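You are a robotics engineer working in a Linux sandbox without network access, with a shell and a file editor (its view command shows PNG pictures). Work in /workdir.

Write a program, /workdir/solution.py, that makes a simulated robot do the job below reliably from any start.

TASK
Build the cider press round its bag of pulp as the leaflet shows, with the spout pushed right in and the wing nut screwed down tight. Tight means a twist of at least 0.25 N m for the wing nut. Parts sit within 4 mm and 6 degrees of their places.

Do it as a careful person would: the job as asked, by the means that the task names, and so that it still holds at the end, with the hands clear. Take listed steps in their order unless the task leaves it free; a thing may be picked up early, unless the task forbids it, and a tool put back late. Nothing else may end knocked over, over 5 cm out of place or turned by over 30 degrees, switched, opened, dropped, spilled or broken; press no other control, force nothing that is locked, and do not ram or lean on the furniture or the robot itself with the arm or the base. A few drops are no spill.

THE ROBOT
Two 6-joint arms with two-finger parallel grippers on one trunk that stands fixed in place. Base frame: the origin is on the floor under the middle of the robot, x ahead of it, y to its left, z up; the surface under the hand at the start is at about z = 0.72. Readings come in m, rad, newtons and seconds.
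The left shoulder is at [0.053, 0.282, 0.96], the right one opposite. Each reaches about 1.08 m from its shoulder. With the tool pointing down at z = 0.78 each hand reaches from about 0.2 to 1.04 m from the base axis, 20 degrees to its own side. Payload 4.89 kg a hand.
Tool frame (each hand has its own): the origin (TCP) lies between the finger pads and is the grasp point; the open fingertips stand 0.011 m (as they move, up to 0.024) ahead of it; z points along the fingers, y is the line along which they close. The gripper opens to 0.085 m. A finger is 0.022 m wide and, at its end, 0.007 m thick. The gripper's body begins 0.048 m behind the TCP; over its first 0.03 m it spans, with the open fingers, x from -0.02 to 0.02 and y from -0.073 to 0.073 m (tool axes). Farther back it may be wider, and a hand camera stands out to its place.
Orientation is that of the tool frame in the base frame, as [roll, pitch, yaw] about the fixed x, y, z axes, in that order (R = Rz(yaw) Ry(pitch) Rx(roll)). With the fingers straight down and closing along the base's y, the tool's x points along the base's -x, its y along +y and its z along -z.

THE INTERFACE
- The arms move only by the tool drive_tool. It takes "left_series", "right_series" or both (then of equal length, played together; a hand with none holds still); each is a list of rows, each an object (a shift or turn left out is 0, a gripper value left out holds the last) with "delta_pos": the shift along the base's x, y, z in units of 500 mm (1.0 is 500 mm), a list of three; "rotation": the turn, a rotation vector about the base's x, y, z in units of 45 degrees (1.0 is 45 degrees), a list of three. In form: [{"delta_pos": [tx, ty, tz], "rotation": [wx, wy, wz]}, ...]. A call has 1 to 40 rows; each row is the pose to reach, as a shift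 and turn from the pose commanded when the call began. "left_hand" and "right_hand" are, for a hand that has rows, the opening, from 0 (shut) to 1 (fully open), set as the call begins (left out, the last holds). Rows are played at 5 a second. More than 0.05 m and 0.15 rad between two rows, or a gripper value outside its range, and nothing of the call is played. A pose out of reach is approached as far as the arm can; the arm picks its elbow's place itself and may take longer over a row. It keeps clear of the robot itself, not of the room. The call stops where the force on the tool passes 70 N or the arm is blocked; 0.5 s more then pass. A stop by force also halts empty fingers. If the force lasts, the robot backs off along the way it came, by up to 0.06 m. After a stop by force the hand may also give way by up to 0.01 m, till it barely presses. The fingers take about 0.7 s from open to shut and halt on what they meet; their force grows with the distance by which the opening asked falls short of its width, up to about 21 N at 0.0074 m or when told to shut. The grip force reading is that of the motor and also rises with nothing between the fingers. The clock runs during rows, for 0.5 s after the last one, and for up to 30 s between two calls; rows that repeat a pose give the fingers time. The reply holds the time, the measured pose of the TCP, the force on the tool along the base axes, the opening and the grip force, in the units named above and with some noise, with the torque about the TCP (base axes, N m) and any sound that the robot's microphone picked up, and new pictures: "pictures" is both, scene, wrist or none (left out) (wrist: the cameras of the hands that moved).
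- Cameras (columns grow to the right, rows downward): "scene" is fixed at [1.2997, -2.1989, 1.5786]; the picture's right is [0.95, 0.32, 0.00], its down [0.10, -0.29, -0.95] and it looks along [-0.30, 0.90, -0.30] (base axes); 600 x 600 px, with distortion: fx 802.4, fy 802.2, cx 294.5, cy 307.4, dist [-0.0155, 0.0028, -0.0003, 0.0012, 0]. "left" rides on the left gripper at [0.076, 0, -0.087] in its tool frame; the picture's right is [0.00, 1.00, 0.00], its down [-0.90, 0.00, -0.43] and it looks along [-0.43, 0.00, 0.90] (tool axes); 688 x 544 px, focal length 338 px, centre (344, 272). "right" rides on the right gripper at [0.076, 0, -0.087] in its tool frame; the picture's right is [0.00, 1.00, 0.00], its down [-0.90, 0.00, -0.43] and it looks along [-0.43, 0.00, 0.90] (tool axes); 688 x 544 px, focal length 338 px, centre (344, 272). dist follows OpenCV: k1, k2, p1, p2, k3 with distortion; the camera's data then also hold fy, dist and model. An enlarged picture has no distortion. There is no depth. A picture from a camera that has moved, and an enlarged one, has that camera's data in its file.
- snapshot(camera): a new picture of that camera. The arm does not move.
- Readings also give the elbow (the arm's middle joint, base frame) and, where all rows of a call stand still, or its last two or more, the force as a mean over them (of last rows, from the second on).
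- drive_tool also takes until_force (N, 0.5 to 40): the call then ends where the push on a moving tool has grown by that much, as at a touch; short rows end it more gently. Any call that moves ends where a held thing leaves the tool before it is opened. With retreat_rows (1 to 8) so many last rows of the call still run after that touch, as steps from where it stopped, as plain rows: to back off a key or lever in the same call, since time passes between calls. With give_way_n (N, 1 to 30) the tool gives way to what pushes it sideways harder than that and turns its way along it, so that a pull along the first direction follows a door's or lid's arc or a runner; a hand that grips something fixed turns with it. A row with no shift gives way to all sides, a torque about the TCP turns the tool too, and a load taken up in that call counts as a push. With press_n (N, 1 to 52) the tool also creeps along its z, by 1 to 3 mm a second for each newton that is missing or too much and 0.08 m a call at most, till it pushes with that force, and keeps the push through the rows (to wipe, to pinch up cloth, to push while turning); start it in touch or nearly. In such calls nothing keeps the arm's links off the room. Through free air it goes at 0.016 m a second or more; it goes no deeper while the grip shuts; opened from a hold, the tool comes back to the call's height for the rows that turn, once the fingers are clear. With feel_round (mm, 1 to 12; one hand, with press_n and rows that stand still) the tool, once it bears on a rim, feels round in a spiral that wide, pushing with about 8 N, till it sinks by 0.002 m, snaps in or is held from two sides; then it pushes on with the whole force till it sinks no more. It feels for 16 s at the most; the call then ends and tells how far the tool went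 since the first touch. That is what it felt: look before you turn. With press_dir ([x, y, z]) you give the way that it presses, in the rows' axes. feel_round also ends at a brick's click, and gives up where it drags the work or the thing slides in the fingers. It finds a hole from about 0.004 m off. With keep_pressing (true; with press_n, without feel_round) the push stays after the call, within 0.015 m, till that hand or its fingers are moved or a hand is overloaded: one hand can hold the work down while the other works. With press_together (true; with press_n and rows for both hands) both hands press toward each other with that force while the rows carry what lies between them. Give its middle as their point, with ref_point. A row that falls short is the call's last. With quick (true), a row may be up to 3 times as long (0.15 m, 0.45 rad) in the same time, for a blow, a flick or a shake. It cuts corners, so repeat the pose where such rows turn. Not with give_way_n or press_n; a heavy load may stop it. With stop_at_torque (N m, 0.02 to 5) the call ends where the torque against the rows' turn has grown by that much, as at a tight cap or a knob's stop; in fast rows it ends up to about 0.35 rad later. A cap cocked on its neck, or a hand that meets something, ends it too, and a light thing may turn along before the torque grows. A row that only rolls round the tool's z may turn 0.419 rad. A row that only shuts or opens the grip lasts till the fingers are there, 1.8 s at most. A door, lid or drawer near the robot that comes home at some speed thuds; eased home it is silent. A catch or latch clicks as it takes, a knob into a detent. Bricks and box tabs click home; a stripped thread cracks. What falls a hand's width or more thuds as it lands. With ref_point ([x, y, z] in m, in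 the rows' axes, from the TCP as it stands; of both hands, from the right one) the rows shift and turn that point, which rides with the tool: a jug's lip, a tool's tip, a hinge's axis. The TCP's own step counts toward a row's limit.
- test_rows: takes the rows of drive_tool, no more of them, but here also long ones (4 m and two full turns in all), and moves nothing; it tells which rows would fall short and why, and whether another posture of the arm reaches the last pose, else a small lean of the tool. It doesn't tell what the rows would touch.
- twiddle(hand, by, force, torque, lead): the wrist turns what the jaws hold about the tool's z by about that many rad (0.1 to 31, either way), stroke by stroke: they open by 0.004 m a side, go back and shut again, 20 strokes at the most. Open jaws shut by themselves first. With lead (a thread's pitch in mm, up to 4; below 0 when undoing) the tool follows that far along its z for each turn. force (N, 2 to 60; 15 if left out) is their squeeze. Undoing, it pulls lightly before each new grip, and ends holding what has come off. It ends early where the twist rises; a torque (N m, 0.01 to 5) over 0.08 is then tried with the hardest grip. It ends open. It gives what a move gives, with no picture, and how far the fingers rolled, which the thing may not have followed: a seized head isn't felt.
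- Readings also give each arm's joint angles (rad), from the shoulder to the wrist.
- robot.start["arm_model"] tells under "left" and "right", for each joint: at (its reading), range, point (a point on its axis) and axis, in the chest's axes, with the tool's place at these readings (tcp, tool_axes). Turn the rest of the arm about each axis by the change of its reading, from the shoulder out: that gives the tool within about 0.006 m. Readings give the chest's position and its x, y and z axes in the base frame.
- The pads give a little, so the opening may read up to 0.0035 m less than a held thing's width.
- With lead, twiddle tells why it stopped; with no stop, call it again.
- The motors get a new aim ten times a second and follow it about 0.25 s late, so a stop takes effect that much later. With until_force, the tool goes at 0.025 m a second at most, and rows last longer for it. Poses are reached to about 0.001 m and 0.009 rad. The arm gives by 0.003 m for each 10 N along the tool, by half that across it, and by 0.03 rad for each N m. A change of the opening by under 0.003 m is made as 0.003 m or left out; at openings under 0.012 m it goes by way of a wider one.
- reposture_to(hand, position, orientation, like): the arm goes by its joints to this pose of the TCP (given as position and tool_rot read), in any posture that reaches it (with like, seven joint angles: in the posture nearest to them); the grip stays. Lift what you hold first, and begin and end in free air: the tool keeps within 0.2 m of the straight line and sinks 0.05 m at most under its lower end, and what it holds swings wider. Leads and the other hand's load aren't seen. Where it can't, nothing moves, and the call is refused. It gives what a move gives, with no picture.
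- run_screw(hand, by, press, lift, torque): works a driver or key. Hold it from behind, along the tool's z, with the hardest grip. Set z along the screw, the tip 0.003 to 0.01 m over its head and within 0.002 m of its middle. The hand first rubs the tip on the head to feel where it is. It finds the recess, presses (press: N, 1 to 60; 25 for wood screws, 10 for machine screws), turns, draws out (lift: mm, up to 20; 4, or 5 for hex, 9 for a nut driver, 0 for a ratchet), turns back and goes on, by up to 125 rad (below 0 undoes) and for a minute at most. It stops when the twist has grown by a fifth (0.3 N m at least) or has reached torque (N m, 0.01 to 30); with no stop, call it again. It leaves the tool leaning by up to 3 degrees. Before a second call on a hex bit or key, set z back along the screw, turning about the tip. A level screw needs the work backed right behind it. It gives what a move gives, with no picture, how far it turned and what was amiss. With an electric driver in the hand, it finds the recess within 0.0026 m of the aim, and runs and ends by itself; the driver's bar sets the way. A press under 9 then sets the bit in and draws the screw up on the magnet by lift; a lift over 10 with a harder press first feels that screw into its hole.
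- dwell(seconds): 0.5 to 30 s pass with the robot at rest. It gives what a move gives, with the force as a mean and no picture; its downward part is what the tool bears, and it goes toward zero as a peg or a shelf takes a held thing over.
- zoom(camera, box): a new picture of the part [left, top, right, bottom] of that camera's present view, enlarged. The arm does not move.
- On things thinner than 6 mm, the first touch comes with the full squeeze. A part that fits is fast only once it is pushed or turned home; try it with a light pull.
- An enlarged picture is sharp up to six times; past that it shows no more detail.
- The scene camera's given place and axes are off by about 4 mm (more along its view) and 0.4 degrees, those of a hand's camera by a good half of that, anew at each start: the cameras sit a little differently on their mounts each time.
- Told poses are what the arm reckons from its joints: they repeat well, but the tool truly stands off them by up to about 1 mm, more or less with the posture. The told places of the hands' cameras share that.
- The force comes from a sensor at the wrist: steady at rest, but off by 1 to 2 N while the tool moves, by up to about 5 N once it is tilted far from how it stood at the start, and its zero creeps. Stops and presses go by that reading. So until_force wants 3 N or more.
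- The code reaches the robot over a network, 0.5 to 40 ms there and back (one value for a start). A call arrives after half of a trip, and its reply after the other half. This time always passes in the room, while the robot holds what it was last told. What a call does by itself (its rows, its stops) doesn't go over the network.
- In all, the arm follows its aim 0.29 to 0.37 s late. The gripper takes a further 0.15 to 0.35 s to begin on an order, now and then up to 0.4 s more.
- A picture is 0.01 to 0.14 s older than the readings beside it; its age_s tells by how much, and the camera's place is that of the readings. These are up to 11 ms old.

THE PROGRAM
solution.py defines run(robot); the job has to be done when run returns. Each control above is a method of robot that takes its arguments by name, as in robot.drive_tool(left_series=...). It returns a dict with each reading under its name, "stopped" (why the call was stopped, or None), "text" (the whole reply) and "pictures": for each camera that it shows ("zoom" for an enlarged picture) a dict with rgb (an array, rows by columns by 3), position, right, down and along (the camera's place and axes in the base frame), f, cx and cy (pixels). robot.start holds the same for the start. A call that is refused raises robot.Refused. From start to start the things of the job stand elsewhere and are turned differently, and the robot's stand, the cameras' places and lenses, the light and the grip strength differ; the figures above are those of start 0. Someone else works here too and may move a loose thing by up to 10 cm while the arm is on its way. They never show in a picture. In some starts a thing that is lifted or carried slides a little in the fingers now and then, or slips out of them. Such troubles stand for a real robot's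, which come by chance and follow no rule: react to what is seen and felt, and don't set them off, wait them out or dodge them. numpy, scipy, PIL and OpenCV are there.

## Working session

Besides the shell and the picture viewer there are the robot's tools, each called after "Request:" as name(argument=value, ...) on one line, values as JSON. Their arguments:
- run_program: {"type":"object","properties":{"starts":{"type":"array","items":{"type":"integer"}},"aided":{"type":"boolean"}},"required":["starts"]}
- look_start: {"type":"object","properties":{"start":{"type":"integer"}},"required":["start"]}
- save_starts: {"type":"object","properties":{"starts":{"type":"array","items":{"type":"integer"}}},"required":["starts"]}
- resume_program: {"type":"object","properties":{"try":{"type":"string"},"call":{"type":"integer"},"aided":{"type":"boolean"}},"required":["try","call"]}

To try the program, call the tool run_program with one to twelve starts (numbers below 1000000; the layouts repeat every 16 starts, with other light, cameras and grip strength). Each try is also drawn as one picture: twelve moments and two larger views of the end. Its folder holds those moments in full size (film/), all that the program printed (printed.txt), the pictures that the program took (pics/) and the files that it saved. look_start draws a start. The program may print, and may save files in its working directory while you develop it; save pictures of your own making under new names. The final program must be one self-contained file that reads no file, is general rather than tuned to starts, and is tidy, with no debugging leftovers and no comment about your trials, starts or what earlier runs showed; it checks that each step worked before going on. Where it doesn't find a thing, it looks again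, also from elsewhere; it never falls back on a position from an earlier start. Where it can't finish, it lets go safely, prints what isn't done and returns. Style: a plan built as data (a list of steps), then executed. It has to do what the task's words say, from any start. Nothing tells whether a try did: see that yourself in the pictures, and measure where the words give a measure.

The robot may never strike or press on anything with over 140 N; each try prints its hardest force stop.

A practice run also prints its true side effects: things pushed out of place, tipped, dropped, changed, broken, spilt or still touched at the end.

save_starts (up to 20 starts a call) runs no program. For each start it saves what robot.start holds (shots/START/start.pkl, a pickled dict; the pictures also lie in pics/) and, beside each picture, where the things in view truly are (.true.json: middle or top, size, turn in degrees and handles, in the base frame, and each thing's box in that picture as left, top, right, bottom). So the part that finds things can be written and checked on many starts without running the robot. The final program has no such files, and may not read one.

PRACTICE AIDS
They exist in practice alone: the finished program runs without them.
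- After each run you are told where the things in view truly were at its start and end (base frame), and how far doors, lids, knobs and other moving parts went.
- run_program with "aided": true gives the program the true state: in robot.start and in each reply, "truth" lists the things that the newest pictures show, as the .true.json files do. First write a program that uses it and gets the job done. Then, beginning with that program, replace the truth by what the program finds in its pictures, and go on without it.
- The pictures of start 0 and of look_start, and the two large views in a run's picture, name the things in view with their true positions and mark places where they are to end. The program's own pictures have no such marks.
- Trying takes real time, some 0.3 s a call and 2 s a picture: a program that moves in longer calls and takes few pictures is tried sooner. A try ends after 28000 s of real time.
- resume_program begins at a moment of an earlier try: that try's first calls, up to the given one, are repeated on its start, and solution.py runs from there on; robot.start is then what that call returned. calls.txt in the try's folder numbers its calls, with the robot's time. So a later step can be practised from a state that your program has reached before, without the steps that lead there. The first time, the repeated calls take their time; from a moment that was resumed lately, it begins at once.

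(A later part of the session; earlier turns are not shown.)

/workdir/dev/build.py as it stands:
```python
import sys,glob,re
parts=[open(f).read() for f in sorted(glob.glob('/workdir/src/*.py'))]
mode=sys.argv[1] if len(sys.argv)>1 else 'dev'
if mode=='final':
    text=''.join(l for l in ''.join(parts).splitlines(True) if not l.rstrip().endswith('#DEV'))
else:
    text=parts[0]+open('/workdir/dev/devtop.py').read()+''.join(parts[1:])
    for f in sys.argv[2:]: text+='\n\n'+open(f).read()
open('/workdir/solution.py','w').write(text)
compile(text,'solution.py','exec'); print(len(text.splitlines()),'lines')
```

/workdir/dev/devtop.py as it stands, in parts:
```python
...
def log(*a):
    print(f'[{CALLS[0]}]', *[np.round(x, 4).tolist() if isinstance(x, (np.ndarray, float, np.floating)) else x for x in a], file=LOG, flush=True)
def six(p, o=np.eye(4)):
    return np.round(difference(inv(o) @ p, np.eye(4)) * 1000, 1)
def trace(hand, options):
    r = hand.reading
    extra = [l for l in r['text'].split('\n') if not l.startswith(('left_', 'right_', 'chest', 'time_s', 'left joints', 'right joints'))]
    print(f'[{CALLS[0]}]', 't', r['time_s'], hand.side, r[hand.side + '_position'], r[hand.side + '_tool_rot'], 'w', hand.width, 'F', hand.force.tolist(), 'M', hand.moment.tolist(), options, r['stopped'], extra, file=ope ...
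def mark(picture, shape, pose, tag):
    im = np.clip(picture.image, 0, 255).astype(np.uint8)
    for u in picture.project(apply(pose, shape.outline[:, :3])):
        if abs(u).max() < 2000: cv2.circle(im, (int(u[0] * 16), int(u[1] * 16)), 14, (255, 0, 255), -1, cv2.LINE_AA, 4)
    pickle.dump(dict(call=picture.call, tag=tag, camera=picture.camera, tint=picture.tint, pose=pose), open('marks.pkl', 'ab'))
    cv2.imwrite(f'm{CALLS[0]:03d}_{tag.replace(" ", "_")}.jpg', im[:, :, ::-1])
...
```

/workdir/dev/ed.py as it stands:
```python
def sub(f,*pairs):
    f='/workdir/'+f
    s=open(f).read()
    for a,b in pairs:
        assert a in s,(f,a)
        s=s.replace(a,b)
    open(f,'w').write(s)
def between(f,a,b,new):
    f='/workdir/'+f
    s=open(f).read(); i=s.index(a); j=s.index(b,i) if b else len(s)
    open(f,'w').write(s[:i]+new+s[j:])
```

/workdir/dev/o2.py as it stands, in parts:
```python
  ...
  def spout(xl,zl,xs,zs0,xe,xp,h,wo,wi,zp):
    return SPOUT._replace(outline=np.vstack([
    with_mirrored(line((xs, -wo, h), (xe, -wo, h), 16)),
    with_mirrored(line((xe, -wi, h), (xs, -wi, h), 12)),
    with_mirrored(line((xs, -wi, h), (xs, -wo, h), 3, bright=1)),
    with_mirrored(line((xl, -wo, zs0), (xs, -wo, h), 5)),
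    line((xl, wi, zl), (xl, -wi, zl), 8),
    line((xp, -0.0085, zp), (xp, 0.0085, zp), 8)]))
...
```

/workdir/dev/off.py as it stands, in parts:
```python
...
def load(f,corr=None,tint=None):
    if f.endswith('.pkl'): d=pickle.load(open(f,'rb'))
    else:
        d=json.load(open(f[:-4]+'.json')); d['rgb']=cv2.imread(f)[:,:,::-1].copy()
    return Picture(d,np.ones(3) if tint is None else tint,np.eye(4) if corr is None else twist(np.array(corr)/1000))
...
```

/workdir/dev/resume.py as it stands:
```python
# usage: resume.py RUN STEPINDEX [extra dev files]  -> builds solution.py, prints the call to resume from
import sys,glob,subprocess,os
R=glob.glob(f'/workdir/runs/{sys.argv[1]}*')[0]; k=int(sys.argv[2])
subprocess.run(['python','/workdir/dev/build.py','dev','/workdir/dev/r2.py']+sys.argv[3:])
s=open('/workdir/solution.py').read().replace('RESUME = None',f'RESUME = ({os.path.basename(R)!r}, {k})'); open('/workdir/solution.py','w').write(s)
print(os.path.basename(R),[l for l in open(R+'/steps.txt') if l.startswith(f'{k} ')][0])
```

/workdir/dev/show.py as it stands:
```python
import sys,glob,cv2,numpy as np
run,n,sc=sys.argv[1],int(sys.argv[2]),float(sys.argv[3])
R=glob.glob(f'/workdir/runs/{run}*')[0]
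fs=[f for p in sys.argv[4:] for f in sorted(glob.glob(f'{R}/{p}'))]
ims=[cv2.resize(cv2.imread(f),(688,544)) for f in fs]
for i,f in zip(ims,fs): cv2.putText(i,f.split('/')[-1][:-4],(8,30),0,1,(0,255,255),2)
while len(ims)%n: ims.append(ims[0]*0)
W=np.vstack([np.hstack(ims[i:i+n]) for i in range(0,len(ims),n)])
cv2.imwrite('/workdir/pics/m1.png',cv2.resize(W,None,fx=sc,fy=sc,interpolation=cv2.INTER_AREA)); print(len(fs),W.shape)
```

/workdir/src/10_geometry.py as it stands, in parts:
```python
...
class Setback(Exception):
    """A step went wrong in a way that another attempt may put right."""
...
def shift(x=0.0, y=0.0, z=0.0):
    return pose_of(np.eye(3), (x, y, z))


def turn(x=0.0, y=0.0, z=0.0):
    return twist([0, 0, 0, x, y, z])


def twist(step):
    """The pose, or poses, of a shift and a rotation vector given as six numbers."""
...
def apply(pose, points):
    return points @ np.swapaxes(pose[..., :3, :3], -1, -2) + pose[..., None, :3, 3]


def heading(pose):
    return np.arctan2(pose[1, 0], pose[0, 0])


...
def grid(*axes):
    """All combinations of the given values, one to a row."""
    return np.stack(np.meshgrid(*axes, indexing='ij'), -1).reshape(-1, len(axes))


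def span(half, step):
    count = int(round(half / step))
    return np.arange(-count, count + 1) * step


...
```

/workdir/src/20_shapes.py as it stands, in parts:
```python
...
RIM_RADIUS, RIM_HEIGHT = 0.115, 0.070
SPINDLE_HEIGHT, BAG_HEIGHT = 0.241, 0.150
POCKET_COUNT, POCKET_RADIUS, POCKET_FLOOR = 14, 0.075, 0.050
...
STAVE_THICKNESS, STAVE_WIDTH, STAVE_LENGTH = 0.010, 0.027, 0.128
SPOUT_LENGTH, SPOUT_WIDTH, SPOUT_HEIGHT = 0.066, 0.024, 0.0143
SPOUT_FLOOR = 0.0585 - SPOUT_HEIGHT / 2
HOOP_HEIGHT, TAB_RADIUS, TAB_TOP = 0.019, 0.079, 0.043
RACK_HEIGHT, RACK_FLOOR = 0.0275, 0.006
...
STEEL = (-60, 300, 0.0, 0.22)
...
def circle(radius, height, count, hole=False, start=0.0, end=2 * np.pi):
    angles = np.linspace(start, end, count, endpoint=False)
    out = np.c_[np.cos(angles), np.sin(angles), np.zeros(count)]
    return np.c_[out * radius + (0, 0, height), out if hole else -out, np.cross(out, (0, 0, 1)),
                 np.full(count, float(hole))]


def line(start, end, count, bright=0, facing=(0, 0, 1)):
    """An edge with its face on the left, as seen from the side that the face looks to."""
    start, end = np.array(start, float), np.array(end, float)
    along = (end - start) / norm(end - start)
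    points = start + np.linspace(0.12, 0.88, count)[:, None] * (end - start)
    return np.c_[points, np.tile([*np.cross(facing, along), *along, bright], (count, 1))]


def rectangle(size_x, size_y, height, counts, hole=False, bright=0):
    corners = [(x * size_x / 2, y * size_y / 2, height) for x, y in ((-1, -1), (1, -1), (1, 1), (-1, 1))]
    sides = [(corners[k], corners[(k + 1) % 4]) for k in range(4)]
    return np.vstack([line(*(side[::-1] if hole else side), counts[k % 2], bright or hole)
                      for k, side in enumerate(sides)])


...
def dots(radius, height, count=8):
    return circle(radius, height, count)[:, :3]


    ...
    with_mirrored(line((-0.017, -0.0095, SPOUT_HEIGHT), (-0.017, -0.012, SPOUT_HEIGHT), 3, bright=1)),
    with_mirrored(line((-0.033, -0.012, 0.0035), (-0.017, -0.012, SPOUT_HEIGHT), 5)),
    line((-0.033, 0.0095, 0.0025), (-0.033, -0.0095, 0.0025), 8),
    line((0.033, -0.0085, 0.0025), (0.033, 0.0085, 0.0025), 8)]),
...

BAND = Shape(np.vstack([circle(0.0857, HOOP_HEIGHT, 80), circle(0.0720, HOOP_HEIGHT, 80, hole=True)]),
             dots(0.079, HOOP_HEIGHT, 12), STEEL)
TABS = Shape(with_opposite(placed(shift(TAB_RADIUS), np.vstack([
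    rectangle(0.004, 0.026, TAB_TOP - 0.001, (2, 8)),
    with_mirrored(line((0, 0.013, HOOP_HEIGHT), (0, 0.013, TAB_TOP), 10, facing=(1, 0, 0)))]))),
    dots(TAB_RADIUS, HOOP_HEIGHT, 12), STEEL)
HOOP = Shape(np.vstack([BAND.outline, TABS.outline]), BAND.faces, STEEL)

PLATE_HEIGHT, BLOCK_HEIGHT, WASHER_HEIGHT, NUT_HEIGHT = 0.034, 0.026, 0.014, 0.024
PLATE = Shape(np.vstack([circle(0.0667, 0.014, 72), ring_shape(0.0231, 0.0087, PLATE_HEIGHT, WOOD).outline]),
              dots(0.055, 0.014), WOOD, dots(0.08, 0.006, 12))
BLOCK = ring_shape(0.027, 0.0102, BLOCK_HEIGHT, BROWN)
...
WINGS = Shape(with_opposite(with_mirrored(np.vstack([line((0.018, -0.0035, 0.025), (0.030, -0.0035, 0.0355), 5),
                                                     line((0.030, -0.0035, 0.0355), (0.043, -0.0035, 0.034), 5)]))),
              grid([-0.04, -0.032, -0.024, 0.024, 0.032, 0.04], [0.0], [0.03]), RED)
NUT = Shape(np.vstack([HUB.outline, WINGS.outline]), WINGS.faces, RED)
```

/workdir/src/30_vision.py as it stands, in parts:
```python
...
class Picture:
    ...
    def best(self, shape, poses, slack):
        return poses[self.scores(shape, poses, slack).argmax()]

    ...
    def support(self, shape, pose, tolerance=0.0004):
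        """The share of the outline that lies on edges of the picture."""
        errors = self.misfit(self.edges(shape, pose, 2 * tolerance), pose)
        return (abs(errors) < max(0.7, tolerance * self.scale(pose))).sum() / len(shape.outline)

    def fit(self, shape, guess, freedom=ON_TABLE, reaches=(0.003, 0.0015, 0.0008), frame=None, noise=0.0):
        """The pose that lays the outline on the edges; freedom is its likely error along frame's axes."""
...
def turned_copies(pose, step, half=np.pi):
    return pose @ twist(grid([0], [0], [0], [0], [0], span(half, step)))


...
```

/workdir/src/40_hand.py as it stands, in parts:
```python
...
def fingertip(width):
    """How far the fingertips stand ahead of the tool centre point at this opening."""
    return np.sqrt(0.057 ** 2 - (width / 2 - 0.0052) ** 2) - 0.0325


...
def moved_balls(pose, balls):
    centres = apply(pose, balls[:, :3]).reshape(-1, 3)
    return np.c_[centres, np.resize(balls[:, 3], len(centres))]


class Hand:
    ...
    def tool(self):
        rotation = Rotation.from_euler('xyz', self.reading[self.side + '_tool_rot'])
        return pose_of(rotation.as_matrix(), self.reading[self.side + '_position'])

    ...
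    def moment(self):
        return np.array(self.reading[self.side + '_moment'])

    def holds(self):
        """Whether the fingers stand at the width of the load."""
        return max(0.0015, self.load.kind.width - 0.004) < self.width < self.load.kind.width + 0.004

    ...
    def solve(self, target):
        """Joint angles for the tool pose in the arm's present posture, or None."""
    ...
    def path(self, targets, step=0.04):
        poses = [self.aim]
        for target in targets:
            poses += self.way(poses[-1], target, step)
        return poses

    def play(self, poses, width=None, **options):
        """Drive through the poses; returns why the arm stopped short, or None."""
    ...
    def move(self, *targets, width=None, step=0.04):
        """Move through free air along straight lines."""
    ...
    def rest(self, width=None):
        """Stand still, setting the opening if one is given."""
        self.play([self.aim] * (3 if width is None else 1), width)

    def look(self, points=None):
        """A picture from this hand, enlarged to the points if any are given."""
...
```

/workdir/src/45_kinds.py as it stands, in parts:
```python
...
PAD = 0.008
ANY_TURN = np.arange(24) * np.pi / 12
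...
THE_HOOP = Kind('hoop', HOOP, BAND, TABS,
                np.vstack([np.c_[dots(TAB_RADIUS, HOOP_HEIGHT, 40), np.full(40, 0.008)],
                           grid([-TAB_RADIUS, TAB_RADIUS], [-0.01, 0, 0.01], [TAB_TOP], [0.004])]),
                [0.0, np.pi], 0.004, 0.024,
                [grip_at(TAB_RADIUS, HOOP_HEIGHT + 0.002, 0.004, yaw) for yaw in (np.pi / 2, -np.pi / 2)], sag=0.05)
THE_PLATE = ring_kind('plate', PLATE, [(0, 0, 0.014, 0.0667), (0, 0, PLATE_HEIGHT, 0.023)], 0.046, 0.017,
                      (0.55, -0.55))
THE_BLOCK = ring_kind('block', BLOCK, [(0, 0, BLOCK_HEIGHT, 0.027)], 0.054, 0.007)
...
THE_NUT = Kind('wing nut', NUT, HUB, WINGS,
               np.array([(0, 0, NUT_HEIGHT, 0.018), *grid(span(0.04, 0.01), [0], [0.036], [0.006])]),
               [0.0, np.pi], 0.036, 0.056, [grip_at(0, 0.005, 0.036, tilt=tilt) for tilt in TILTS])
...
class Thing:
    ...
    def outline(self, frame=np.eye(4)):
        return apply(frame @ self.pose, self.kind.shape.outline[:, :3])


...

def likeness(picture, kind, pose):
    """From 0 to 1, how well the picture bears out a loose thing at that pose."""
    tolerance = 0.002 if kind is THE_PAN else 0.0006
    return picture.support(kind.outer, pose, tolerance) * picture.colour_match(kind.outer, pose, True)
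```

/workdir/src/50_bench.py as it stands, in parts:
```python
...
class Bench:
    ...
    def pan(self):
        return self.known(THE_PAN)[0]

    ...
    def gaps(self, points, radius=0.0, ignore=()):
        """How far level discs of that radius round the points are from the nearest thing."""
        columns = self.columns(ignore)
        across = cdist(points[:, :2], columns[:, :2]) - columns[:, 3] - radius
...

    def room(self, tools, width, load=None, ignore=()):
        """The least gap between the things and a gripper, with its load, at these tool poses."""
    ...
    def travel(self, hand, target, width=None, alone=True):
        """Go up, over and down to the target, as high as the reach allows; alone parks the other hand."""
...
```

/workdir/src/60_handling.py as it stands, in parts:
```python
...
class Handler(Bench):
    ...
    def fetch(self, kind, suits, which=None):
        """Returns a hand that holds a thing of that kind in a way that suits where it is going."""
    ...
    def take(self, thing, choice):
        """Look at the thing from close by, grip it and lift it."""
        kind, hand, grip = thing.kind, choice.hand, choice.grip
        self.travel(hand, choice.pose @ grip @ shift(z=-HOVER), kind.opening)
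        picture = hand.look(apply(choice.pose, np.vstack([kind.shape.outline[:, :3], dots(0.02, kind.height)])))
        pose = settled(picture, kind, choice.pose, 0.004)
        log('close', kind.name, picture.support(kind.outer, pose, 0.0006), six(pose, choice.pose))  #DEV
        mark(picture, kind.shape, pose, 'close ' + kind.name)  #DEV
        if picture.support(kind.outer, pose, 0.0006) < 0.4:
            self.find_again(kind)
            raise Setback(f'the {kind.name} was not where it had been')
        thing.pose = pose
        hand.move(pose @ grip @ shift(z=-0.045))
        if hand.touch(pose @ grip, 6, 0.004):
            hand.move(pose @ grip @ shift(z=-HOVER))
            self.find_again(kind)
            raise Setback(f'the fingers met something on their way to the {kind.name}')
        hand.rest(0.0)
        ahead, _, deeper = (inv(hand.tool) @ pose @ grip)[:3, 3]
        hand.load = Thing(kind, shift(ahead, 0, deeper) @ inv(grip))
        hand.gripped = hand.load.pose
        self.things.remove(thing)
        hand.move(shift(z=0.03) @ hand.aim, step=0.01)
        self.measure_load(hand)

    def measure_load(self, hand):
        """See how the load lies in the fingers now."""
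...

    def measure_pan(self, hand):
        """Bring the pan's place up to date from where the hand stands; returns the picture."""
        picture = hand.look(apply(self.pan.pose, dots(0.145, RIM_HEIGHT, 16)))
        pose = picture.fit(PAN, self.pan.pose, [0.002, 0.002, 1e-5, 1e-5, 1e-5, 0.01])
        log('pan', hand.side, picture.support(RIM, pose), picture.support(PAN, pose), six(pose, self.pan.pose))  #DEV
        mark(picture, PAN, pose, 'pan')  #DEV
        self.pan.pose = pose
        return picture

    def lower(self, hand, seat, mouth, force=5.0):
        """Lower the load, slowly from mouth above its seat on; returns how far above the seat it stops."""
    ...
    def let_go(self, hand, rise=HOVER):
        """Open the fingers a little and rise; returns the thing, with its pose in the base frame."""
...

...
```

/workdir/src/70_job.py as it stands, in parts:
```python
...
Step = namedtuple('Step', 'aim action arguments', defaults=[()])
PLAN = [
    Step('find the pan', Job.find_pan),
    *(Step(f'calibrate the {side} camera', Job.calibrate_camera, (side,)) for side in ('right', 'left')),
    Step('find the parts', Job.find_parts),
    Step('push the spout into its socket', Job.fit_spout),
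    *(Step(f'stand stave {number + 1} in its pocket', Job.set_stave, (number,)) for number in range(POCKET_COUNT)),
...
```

```bash
cd /workdir; cat > /tmp/e.py <<'E'
import sys; sys.path.insert(0,'/workdir/dev')
from ed import *
sub('src/20_shapes.py',("0.241, 0.149","0.241, 0.150"),("= 0.032, 0.026, 0.014, 0.024","= 0.034, 0.026, 0.014, 0.024"),("circle(0.0667, 0.012, 72)","circle(0.0667, 0.014, 72)"),("dots(0.055, 0.012)","dots(0.055, 0.014)"))
sub('src/45_kinds.py',("[(0, 0, 0.012, 0.0667)","[(0, 0, 0.014, 0.0667)"),("0.046, 0.015,\n                      (-0.55, 0.55))","0.046, 0.017,\n                      (0.55, -0.55))"))
E
python /tmp/e.py
cat > dev/x1.py <<'E'
def nut_trial(self):
    hand = self.fetch(THE_NUT, lambda hand, grip: 2.0 if hand.side == 'right' else -1)
    centre = self.pan.pose @ shift(z=SPINDLE_HEIGHT)
    options = [centre @ turn(z=a) for a in ANY_TURN]
    roll = lambda p: hand.solve(p @ inv(hand.load.pose))[5] * hand.axes[5, 2]
    seat = min(options, key=lambda p: abs(roll(p) - np.pi / 2))
    self.travel(hand, shift(z=0.02) @ seat @ inv(hand.load.pose))
    self.measure_load(hand); old = self.pan.pose; self.measure_pan(hand)
    seat = self.pan.pose @ inv(old) @ seat
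    hand.move(shift(z=0.02) @ seat @ inv(hand.load.pose))
    self.lower(hand, seat, 0.003, 4)
    held = hand.load.pose
    for stroke in range(16):
        for q in range(4):
            start = hand.aim @ held
            poses = [start @ turn(z=-np.pi / 4 * k / 6) @ inv(held) for k in range(1, 7)]
            st = hand.play(poses, press_n=5, stop_at_torque=0.35)
            if not st: hand.aim = shift(z=hand.tool[2, 3] - hand.aim[2, 3]) @ hand.aim
            log('turn', stroke, q, six(hand.tool @ held, self.pan.pose), hand.force, hand.moment, hand.width, st, [l for l in hand.reading['text'].split('\n') if not l.startswith(('left_', 'right_', 'chest', 'time_s'))])
            if st: break
        if st: break
        hand.rest(0.048)
        low = hand.aim
        back = low @ held @ turn(z=np.pi) @ inv(held)
        hand.move(shift(z=0.04) @ low, shift(z=0.04) @ back)
        place = self.pan.pose @ shift(z=(back @ held)[2, 3] - self.table) @ turn(z=heading(low @ held) - heading(self.pan.pose))
        picture = hand.look(apply(place, NUT.outline[:, :3]))
        pose = picture.fit(NUT, picture.best(WINGS, turned_copies(place, 0.03, 1.5), 0.001), [0.01, 0.01, 0.003, 0.02, 0.02, 0.1])
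        log('nut', picture.support(NUT, pose), six(pose, place)); mark(picture, NUT, pose, 'nut')
        hand.move(back, step=0.02)
        hand.rest(0.0)
        log('regrip', hand.force, hand.moment, hand.width)
    hand.rest(); log('rest', hand.force, hand.moment)
    for k in range(8):
        hand.play([hand.aim @ held @ turn(z=-0.03) @ inv(held)] * 3)
        log('more', six(hand.tool @ held, self.pan.pose), hand.force, hand.moment, hand.width, hand.reading['stopped'])
        if abs(hand.moment[2]) > 0.5: break
    self.let_go(hand)
    mark(hand.look(apply(self.pan.pose @ shift(z=0.224), NUT.outline[:, :3])), NUT, self.pan.pose, 'end')
PLAN.insert(23, Step('nut', nut_trial))
E
python dev/resume.py 011 23 dev/x1.py
```

```text
1349 lines
011_start0 23 423 take the hands clear
```

Request:
resume_program(try="011_start0", call=423)

```text
start 0: the program ran to its end; ended at 919 s after 47 calls; force stops 0; side effects: none; picture: runs/012_start0/film.png
truly, at the start (base frame, m): press pan middle [0.488, -0.076, 0.84], turned 95.0 degrees; oak stave middle [0.517, -0.447, 0.79], turned 174.0 degrees; oak stave middle [0.523, -0.39, 0.79], turned 174.0 degrees; oak stave middle [0.53, -0.332, 0.79], turned 174.0 degrees; oak stave middle [0.536, -0.274, 0.79], turned 174.0 degrees; oak stave middle [0.464, -0.412, 0.79], turned 174.0 degrees; oak stave middle [0.471, -0.355, 0.79], turned 174.0 degrees; oak stave middle [0.477, -0.297, 0.79], turned 174.0 degrees; oak stave middle [0.523, 0.11, 0.79], turned -177.0 degrees; oak stave middle [0.52, 0.167, 0.79], turned -177.0 degrees; oak stave middle [0.517, 0.225, 0.79], turned -177.0 degrees; oak stave middle [0.514, 0.283, 0.79], turned -177.0 degrees; oak stave middle [0.466, 0.136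, 0.79], turned -177.0 degrees; oak stave middle [0.463, 0.193, 0.79], turned -177.0 degrees; oak stave middle [0.46, 0.251, 0.79], turned -177.0 degrees; basket hoop middle [0.699, -0.425, 0.741], turned -52.0 degrees
truly, at the end (base frame, m): press pan middle [0.483, -0.077, 0.84], turned 95.0 degrees; oak stave middle [0.417, -0.129, 0.834], turned -137.0 degrees; oak stave middle [0.444, -0.148, 0.834], turned -111.0 degrees; oak stave middle [0.477, -0.151, 0.834], turned -85.0 degrees; oak stave middle [0.542, -0.055, 0.834], turned 17.0 degrees; oak stave middle [0.509, -0.143, 0.834], turned -60.0 degrees; oak stave middle [0.534, -0.12, 0.834], turned -34.0 degrees; oak stave middle [0.545, -0.088, 0.834], turned -8.0 degrees; oak stave middle [0.465, -0.005, 0.834], turned 95.0 degrees; oak stave middle [0.433, -0.013, 0.834], turned -59.0 degrees; oak stave middle [0.409, -0.036, 0.834], turned -33.0 degrees; oak stave middle [0.498, -0.008, 0.834], turned 69.0 degrees; oak stave middle [0.397, -0.067, 0.834], turned -8.0 degrees; oak stave middle [0.4, -0.1, 0.834], turned 17.0 degrees; oak stave middle [0.526, -0.026, 0.834], turned 43.0 degrees; basket hoop middle [0.472, -0.079, 0.904], turned -86.0 degrees
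```

```bash
cd /workdir/runs/012_start0; cat log.txt | cut -c1-330; cat printed.txt | tail -5 | cut -c1-600; python /workdir/dev/show.py 012 4 0.5 'm*.jpg'
```

```text
[423] == nut
[423] choice wing nut 1.165 right [0.0, 0.0, 28.0, 0.0, 0.0, 0.0] [691.9, -37.2, 719.6, 0.0, -0.0, 483.2]
[425] close wing nut 0.925 [-1.4, 0.3, 0.0, 0.0, -0.0, 11.8]
[430] load wing nut 0.036 0.6667 [0.9, -0.6, 0.3, -0.1, -195.3, 11.9] part [1.6, -0.6, -0.0, 0.1, -195.3, -11.9]
[432] load wing nut 0.036 0.1333 [-0.3, -0.8, -0.4, -0.3, 0.5, 19.9] part [0.3, -0.8, 0.4, 0.3, 0.5, -19.9]
[433] pan right 0.2417 0.1734 [-0.2, 0.0, -0.0, 0.0, 0.0, 0.7]
[435] lower wing nut [-0.2, -0.1, 13.2, -6.2, -3.6, 0.8] [-0.2, 1.0, -2.3]
[436] turn 0 0 [1.2, -0.8, 254.2, -5.1, -6.1, 1308.2] [2.3, 1.2, 4.0] [-0.09, -0.14, 0.04] 0.036 None ["right joints allow a turn about the tool's z of: [4.014, -2.094]"]
[437] turn 0 1 [0.4, -1.0, 254.2, -9.3, -5.3, 526.2] [0.5, -0.1, 4.4] [-0.19, -0.04, 0.04] 0.036 None ["right joints allow a turn about the tool's z of: [3.142, -2.793]"]
[438] turn 0 2 [0.2, -1.1, 254.0, -7.7, -3.7, -261.0] [0.0, -1.0, 2.8] [-0.14, -0.02, 0.02] 0.036 None ["right joints allow a turn about the tool's z of: [2.443, -3.665]"]
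[439] turn 0 3 [-0.8, -0.6, 253.8, -4.7, -1.5, -1046.0] [-1.4, -0.9, 3.5] [-0.14, -0.03, 0.03] 0.036 None ["right joints allow a turn about the tool's z of: [1.571, -4.363]"]
[443] nut 0.0 [0.0, -0.0, 0.0, 0.0, 0.0, -1500.0]
[445] regrip [0.13, 0.94, -0.36] [-0.17, -0.03, -0.01] 0.0
[446] turn 1 0 [0.7, -0.5, 239.2, -0.1, -2.1, 1310.2] [-0.3, 0.6, -0.5] [-0.13, -0.07, 0.02] 0.0 None ["right joints allow a turn about the tool's z of: [4.014, -2.094]"]
[447] turn 1 1 [0.7, -0.1, 237.8, 0.4, -2.5, 524.2] [-0.6, -1.6, 4.9] [-0.14, -0.09, 0.05] 0.0 None ["right joints allow a turn about the tool's z of: [3.142, -2.793]"]
[448] turn 1 2 [0.0, -0.3, 237.8, -1.4, -1.3, -266.0] [-0.9, -0.4, 5.2] [-0.16, 0.0, 0.05] 0.0 None ["right joints allow a turn about the tool's z of: [2.443, -3.665]"]
[449] turn 1 3 [0.6, -0.3, 237.9, 2.0, -0.5, -1050.0] [0.1, -0.5, 5.0] [-0.18, -0.09, 0.02] 0.0 None ["right joints allow a turn about the tool's z of: [1.571, -4.363]"]
[453] nut 0.0 [0.0, -0.0, 0.0, -0.0, -0.0, -1500.0]
[455] regrip [-1.83, -0.39, 4.63] [-0.21, 0.0, 0.0] 0.0
[456] turn 2 0 [0.3, -0.3, 237.7, 0.0, 1.3, 1996.2] [-0.2, 0.8, 0.5] [-0.17, 0.02, 0.03] 0.0 stopped in row 3 (right hand): the held thing left the tool; the commanded pose is now the measured one ["right joints allow a turn about the tool's z of: [4.712, -1.396]", 'stopped in row 3 (right hand): the held thing left the tool; th
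[457] rest [-0.17, 0.8, -0.45] [-0.12, -0.03, 0.0]
[458] more [0.4, -0.4, 237.7, -1.3, -0.9, 1978.2] [0.13, 0.84, -0.68] [-0.13, 0.02, 0.03] 0.0 None
[459] more [0.4, -0.4, 237.7, -1.3, -0.9, 1952.2] [0.21, 0.69, -0.72] [-0.12, 0.01, 0.01] 0.0 None
[460] more [0.5, -0.4, 237.7, -1.3, -0.9, 1919.2] [0.0, 0.56, -0.61] [-0.12, 0.01, 0.0] 0.0 None
[461] more [0.5, -0.4, 237.7, -1.3, -0.9, 1893.2] [-0.12, 0.68, -0.45] [-0.13, -0.07, 0.01] 0.0 None
[462] more [0.5, -0.4, 237.7, -1.3, -0.8, 1861.2] [-0.28, 0.58, -0.43] [-0.1, -0.05, 0.01] 0.0 None
[463] more [0.4, -0.5, 237.7, -1.4, -0.8, 1831.2] [-0.31, 0.75, -0.52] [-0.15, -0.09, 0.0] 0.0 None
[464] more [0.4, -0.5, 237.7, -1.4, -0.8, 1802.2] [-0.24, 0.8, -0.57] [-0.13, -0.08, 0.02] 0.0 None
[465] more [0.5, -0.5, 237.7, -1.4, -0.8, 1770.2] [-0.08, 0.69, -0.4] [-0.09, -0.03, 0.03] 0.0 None
[468] == take the hands clear
7 (1088, 2752, 3)
```

View /workdir/pics/m1.png

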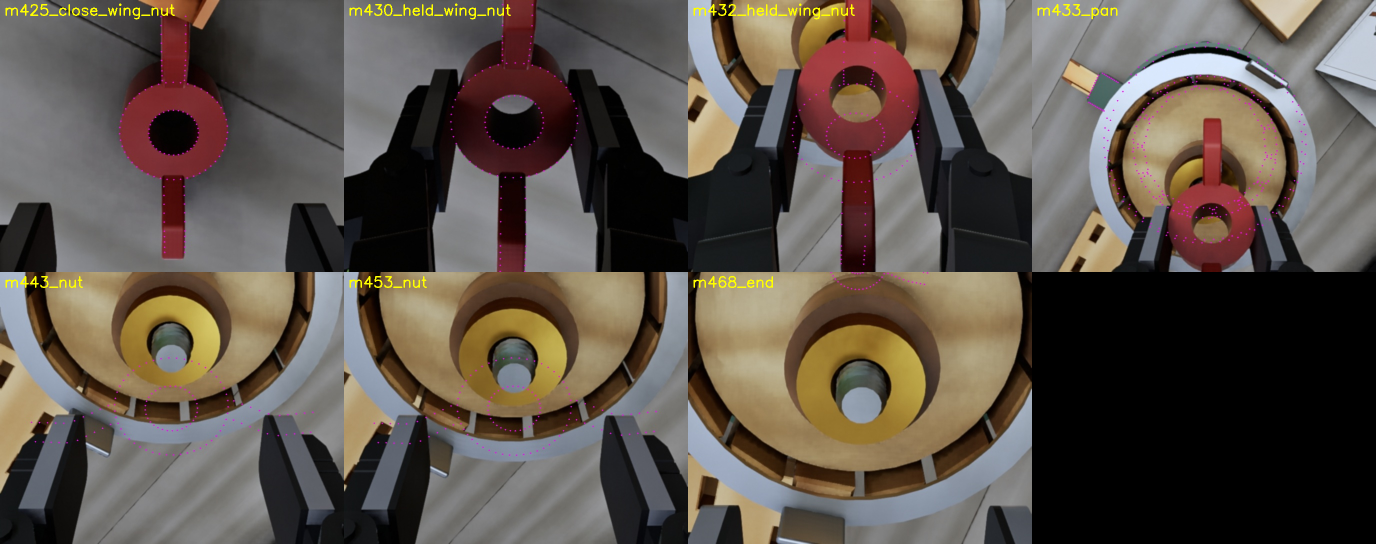

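```bash
cd /workdir; cat > /tmp/e.py <<'E'
import sys; sys.path.insert(0,'/workdir/dev')
from ed import *
sub('src/20_shapes.py',("0.066, 0.024, 0.0143","0.066, 0.024, 0.0138"),("SPOUT_FLOOR = 0.0585 - SPOUT_HEIGHT / 2","SPOUT_FLOOR = 0.0514"),("0.019, 0.079, 0.043","0.019, 0.0815, 0.043"),
("(-0.033, -0.012, 0.0035)","(-0.033, -0.012, 0.004)"),("line((-0.033, 0.0095, 0.0025), (-0.033, -0.0095, 0.0025), 8)","line((-0.033, 0.0095, 0.0027), (-0.033, -0.0095, 0.0027), 8)"),
("rectangle(0.004, 0.026, TAB_TOP - 0.001, (2, 8))","rectangle(0.0033, 0.026, TAB_TOP - 0.0005, (2, 8))"),("circle(0.0857, HOOP_HEIGHT, 80), circle(0.0720,","circle(0.0859, HOOP_HEIGHT, 80), circle(0.0722,"),
("    dots(TAB_RADIUS, HOOP_HEIGHT, 12), STEEL)","    BAND.faces, STEEL)"))
sub('src/45_kinds.py',("np.c_[dots(TAB_RADIUS, HOOP_HEIGHT, 40)","np.c_[dots(0.079, HOOP_HEIGHT, 40)"),
("def likeness(",'''def in_fingers(picture, kind, tool, gripped):
    """The pose of a held thing, which may have slid or tipped since it was gripped, and how well that fits."""
    shape, pads = kind.held or kind.shape, tool @ shift(z=fingertip(kind.width) - PAD)
    local = inv(pads) @ tool @ gripped
    freedom = np.array([0.001, 0.0005, 0.001, kind.sag, 0.02, 0.01])
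    reaches = (0.004, 0.002, 0.001) if kind is THE_HOOP else (0.0015, 0.001, 0.0005)
    kept = picture.fit(shape, pads @ local, freedom, reaches, pads, 0.0005)
    slides = pads @ twist(grid(span(0.012, 0.0015), [0], span(0.015, 0.0015), [0], span(0.6, 0.04), [0])) @ inv(pads) @ kept
    slid = picture.best(shape, slides, 0.0015)
    slides = pads @ twist(grid(span(0.0015, 0.0005), [0], span(0.003, 0.0005), [0], span(0.04, 0.01), [0])) @ inv(pads) @ slid
    slid = picture.fit(shape, picture.best(shape, slides, 0.0005), freedom * (3, 1, 3, 1, 3, 1), reaches, pads, 0.0003)
    fits = picture.support(shape, kept, 0.0003), picture.support(shape, slid, 0.0003)
    log('fingers', kind.name, *fits, six(inv(pads) @ kept @ inv(local)), six(inv(pads) @ slid @ inv(local)))  #DEV
    return (slid, fits[1]) if fits[1] > 1.15 * fits[0] else (kept, fits[0])


def likeness('''))
between('src/60_handling.py',"        hand.move(shift(z=0.03) @ hand.aim, step=0.01)","    def measure_pan(",'''        aside = self.way_out(hand)
        hand.move(shift(z=0.004) @ hand.aim, shift(*aside, 0.004) @ hand.aim, shift(*aside, 0.03) @ hand.aim, step=0.01)
        self.measure_load(hand)

    def way_out(self, hand):
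        """The least level shift that brings a thing just gripped out from under the pan and its spout."""
        bulk = moved_balls(hand.tool @ hand.load.pose, hand.load.kind.columns)
        below = [thing for thing in self.things if thing is not self.pan]
        shifts = grid(span(0.04, 0.005), span(0.04, 0.005), [0.0])
        for aside in shifts[np.argsort(norm(shifts, axis=1))]:
            if (self.gaps(bulk[:, :3] + aside, bulk[:, 3:], below).min() > 0.003 and not aside.any()
                    or self.gaps((bulk[:, :3] + aside) * (1, 1, 0), bulk[:, 3:]).min() > 0.005
                    and self.room([shift(*aside * share) @ hand.tool for share in (0.5, 1)], hand.width) > 0):
                return aside[:2]
        return np.zeros(2)

    def measure_load(self, hand):
        """See how the load lies in the fingers now."""
        kind, tool = hand.load.kind, hand.tool
        if not hand.holds():
            raise Setback(f'the {kind.name} is not in the fingers')
        outline = apply(hand.load.pose, (kind.held or kind.shape).outline[:, :3])
        picture = hand.look(apply(tool, np.vstack([outline + (0.012, 0, 0), outline - (0.012, 0, 0)])))
        pose, fit = in_fingers(picture, kind, tool, hand.gripped)
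        mark(picture, kind.held or kind.shape, pose, 'held ' + kind.name)  #DEV
        hand.load.pose = inv(tool) @ pose

''')
E
python /tmp/e.py; sed -i "s/, \[l for l in hand.reading\['text'\].split('\\\\n') if not l.startswith(('left_', 'right_', 'chest', 'time_s'))\])/)/" dev/x1.py; sed -i "s/'right joints'))/'right joints', 'stopped in'))/" dev/devtop.py; grep -n "log('turn'" dev/x1.py; python dev/resume.py 011 23 dev/x1.py
```

```text
19:            log('turn', stroke, q, six(hand.tool @ held, self.pan.pose), hand.force, hand.moment, hand.width, st)
1374 lines
011_start0 23 423 take the hands clear
```

Request:
resume_program(try="011_start0", call=423)

```text
start 0: the program ran to its end; ended at 1196 s after 187 calls; force stops 0; side effects: none; picture: runs/013_start0/film.png
truly, at the start (base frame, m): press pan middle [0.488, -0.076, 0.84], turned 95.0 degrees; oak stave middle [0.517, -0.447, 0.79], turned 174.0 degrees; oak stave middle [0.523, -0.39, 0.79], turned 174.0 degrees; oak stave middle [0.53, -0.332, 0.79], turned 174.0 degrees; oak stave middle [0.536, -0.274, 0.79], turned 174.0 degrees; oak stave middle [0.464, -0.412, 0.79], turned 174.0 degrees; oak stave middle [0.471, -0.355, 0.79], turned 174.0 degrees; oak stave middle [0.477, -0.297, 0.79], turned 174.0 degrees; oak stave middle [0.523, 0.11, 0.79], turned -177.0 degrees; oak stave middle [0.52, 0.167, 0.79], turned -177.0 degrees; oak stave middle [0.517, 0.225, 0.79], turned -177.0 degrees; oak stave middle [0.514, 0.283, 0.79], turned -177.0 degrees; oak stave middle [0.466, 0.136, 0.79], turned -177.0 degrees; oak stave middle [0.463, 0.193, 0.79], turned -177.0 degrees; oak stave middle [0.46, 0.251, 0.79], turned -177.0 degrees; basket hoop middle [0.699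, -0.425, 0.741], turned -52.0 degrees
truly, at the end (base frame, m): press pan middle [0.484, -0.077, 0.84], turned 95.0 degrees; oak stave middle [0.417, -0.129, 0.834], turned -137.0 degrees; oak stave middle [0.445, -0.147, 0.834], turned -111.0 degrees; oak stave middle [0.478, -0.153, 0.834], turned -86.0 degrees; oak stave middle [0.543, -0.055, 0.834], turned 17.0 degrees; oak stave middle [0.509, -0.142, 0.834], turned -60.0 degrees; oak stave middle [0.534, -0.119, 0.834], turned -34.0 degrees; oak stave middle [0.546, -0.089, 0.834], turned -8.0 degrees; oak stave middle [0.466, -0.003, 0.834], turned 95.0 degrees; oak stave middle [0.434, -0.013, 0.834], turned -60.0 degrees; oak stave middle [0.41, -0.036, 0.834], turned -34.0 degrees; oak stave middle [0.499, -0.007, 0.834], turned 69.0 degrees; oak stave middle [0.398, -0.067, 0.834], turned -8.0 degrees; oak stave middle [0.401, -0.1, 0.834], turned 17.0 degrees; oak stave middle [0.527, -0.026, 0.834], turned 43.0 degrees; basket hoop middle [0.473, -0.079, 0.903], turned -85.0 degrees
```

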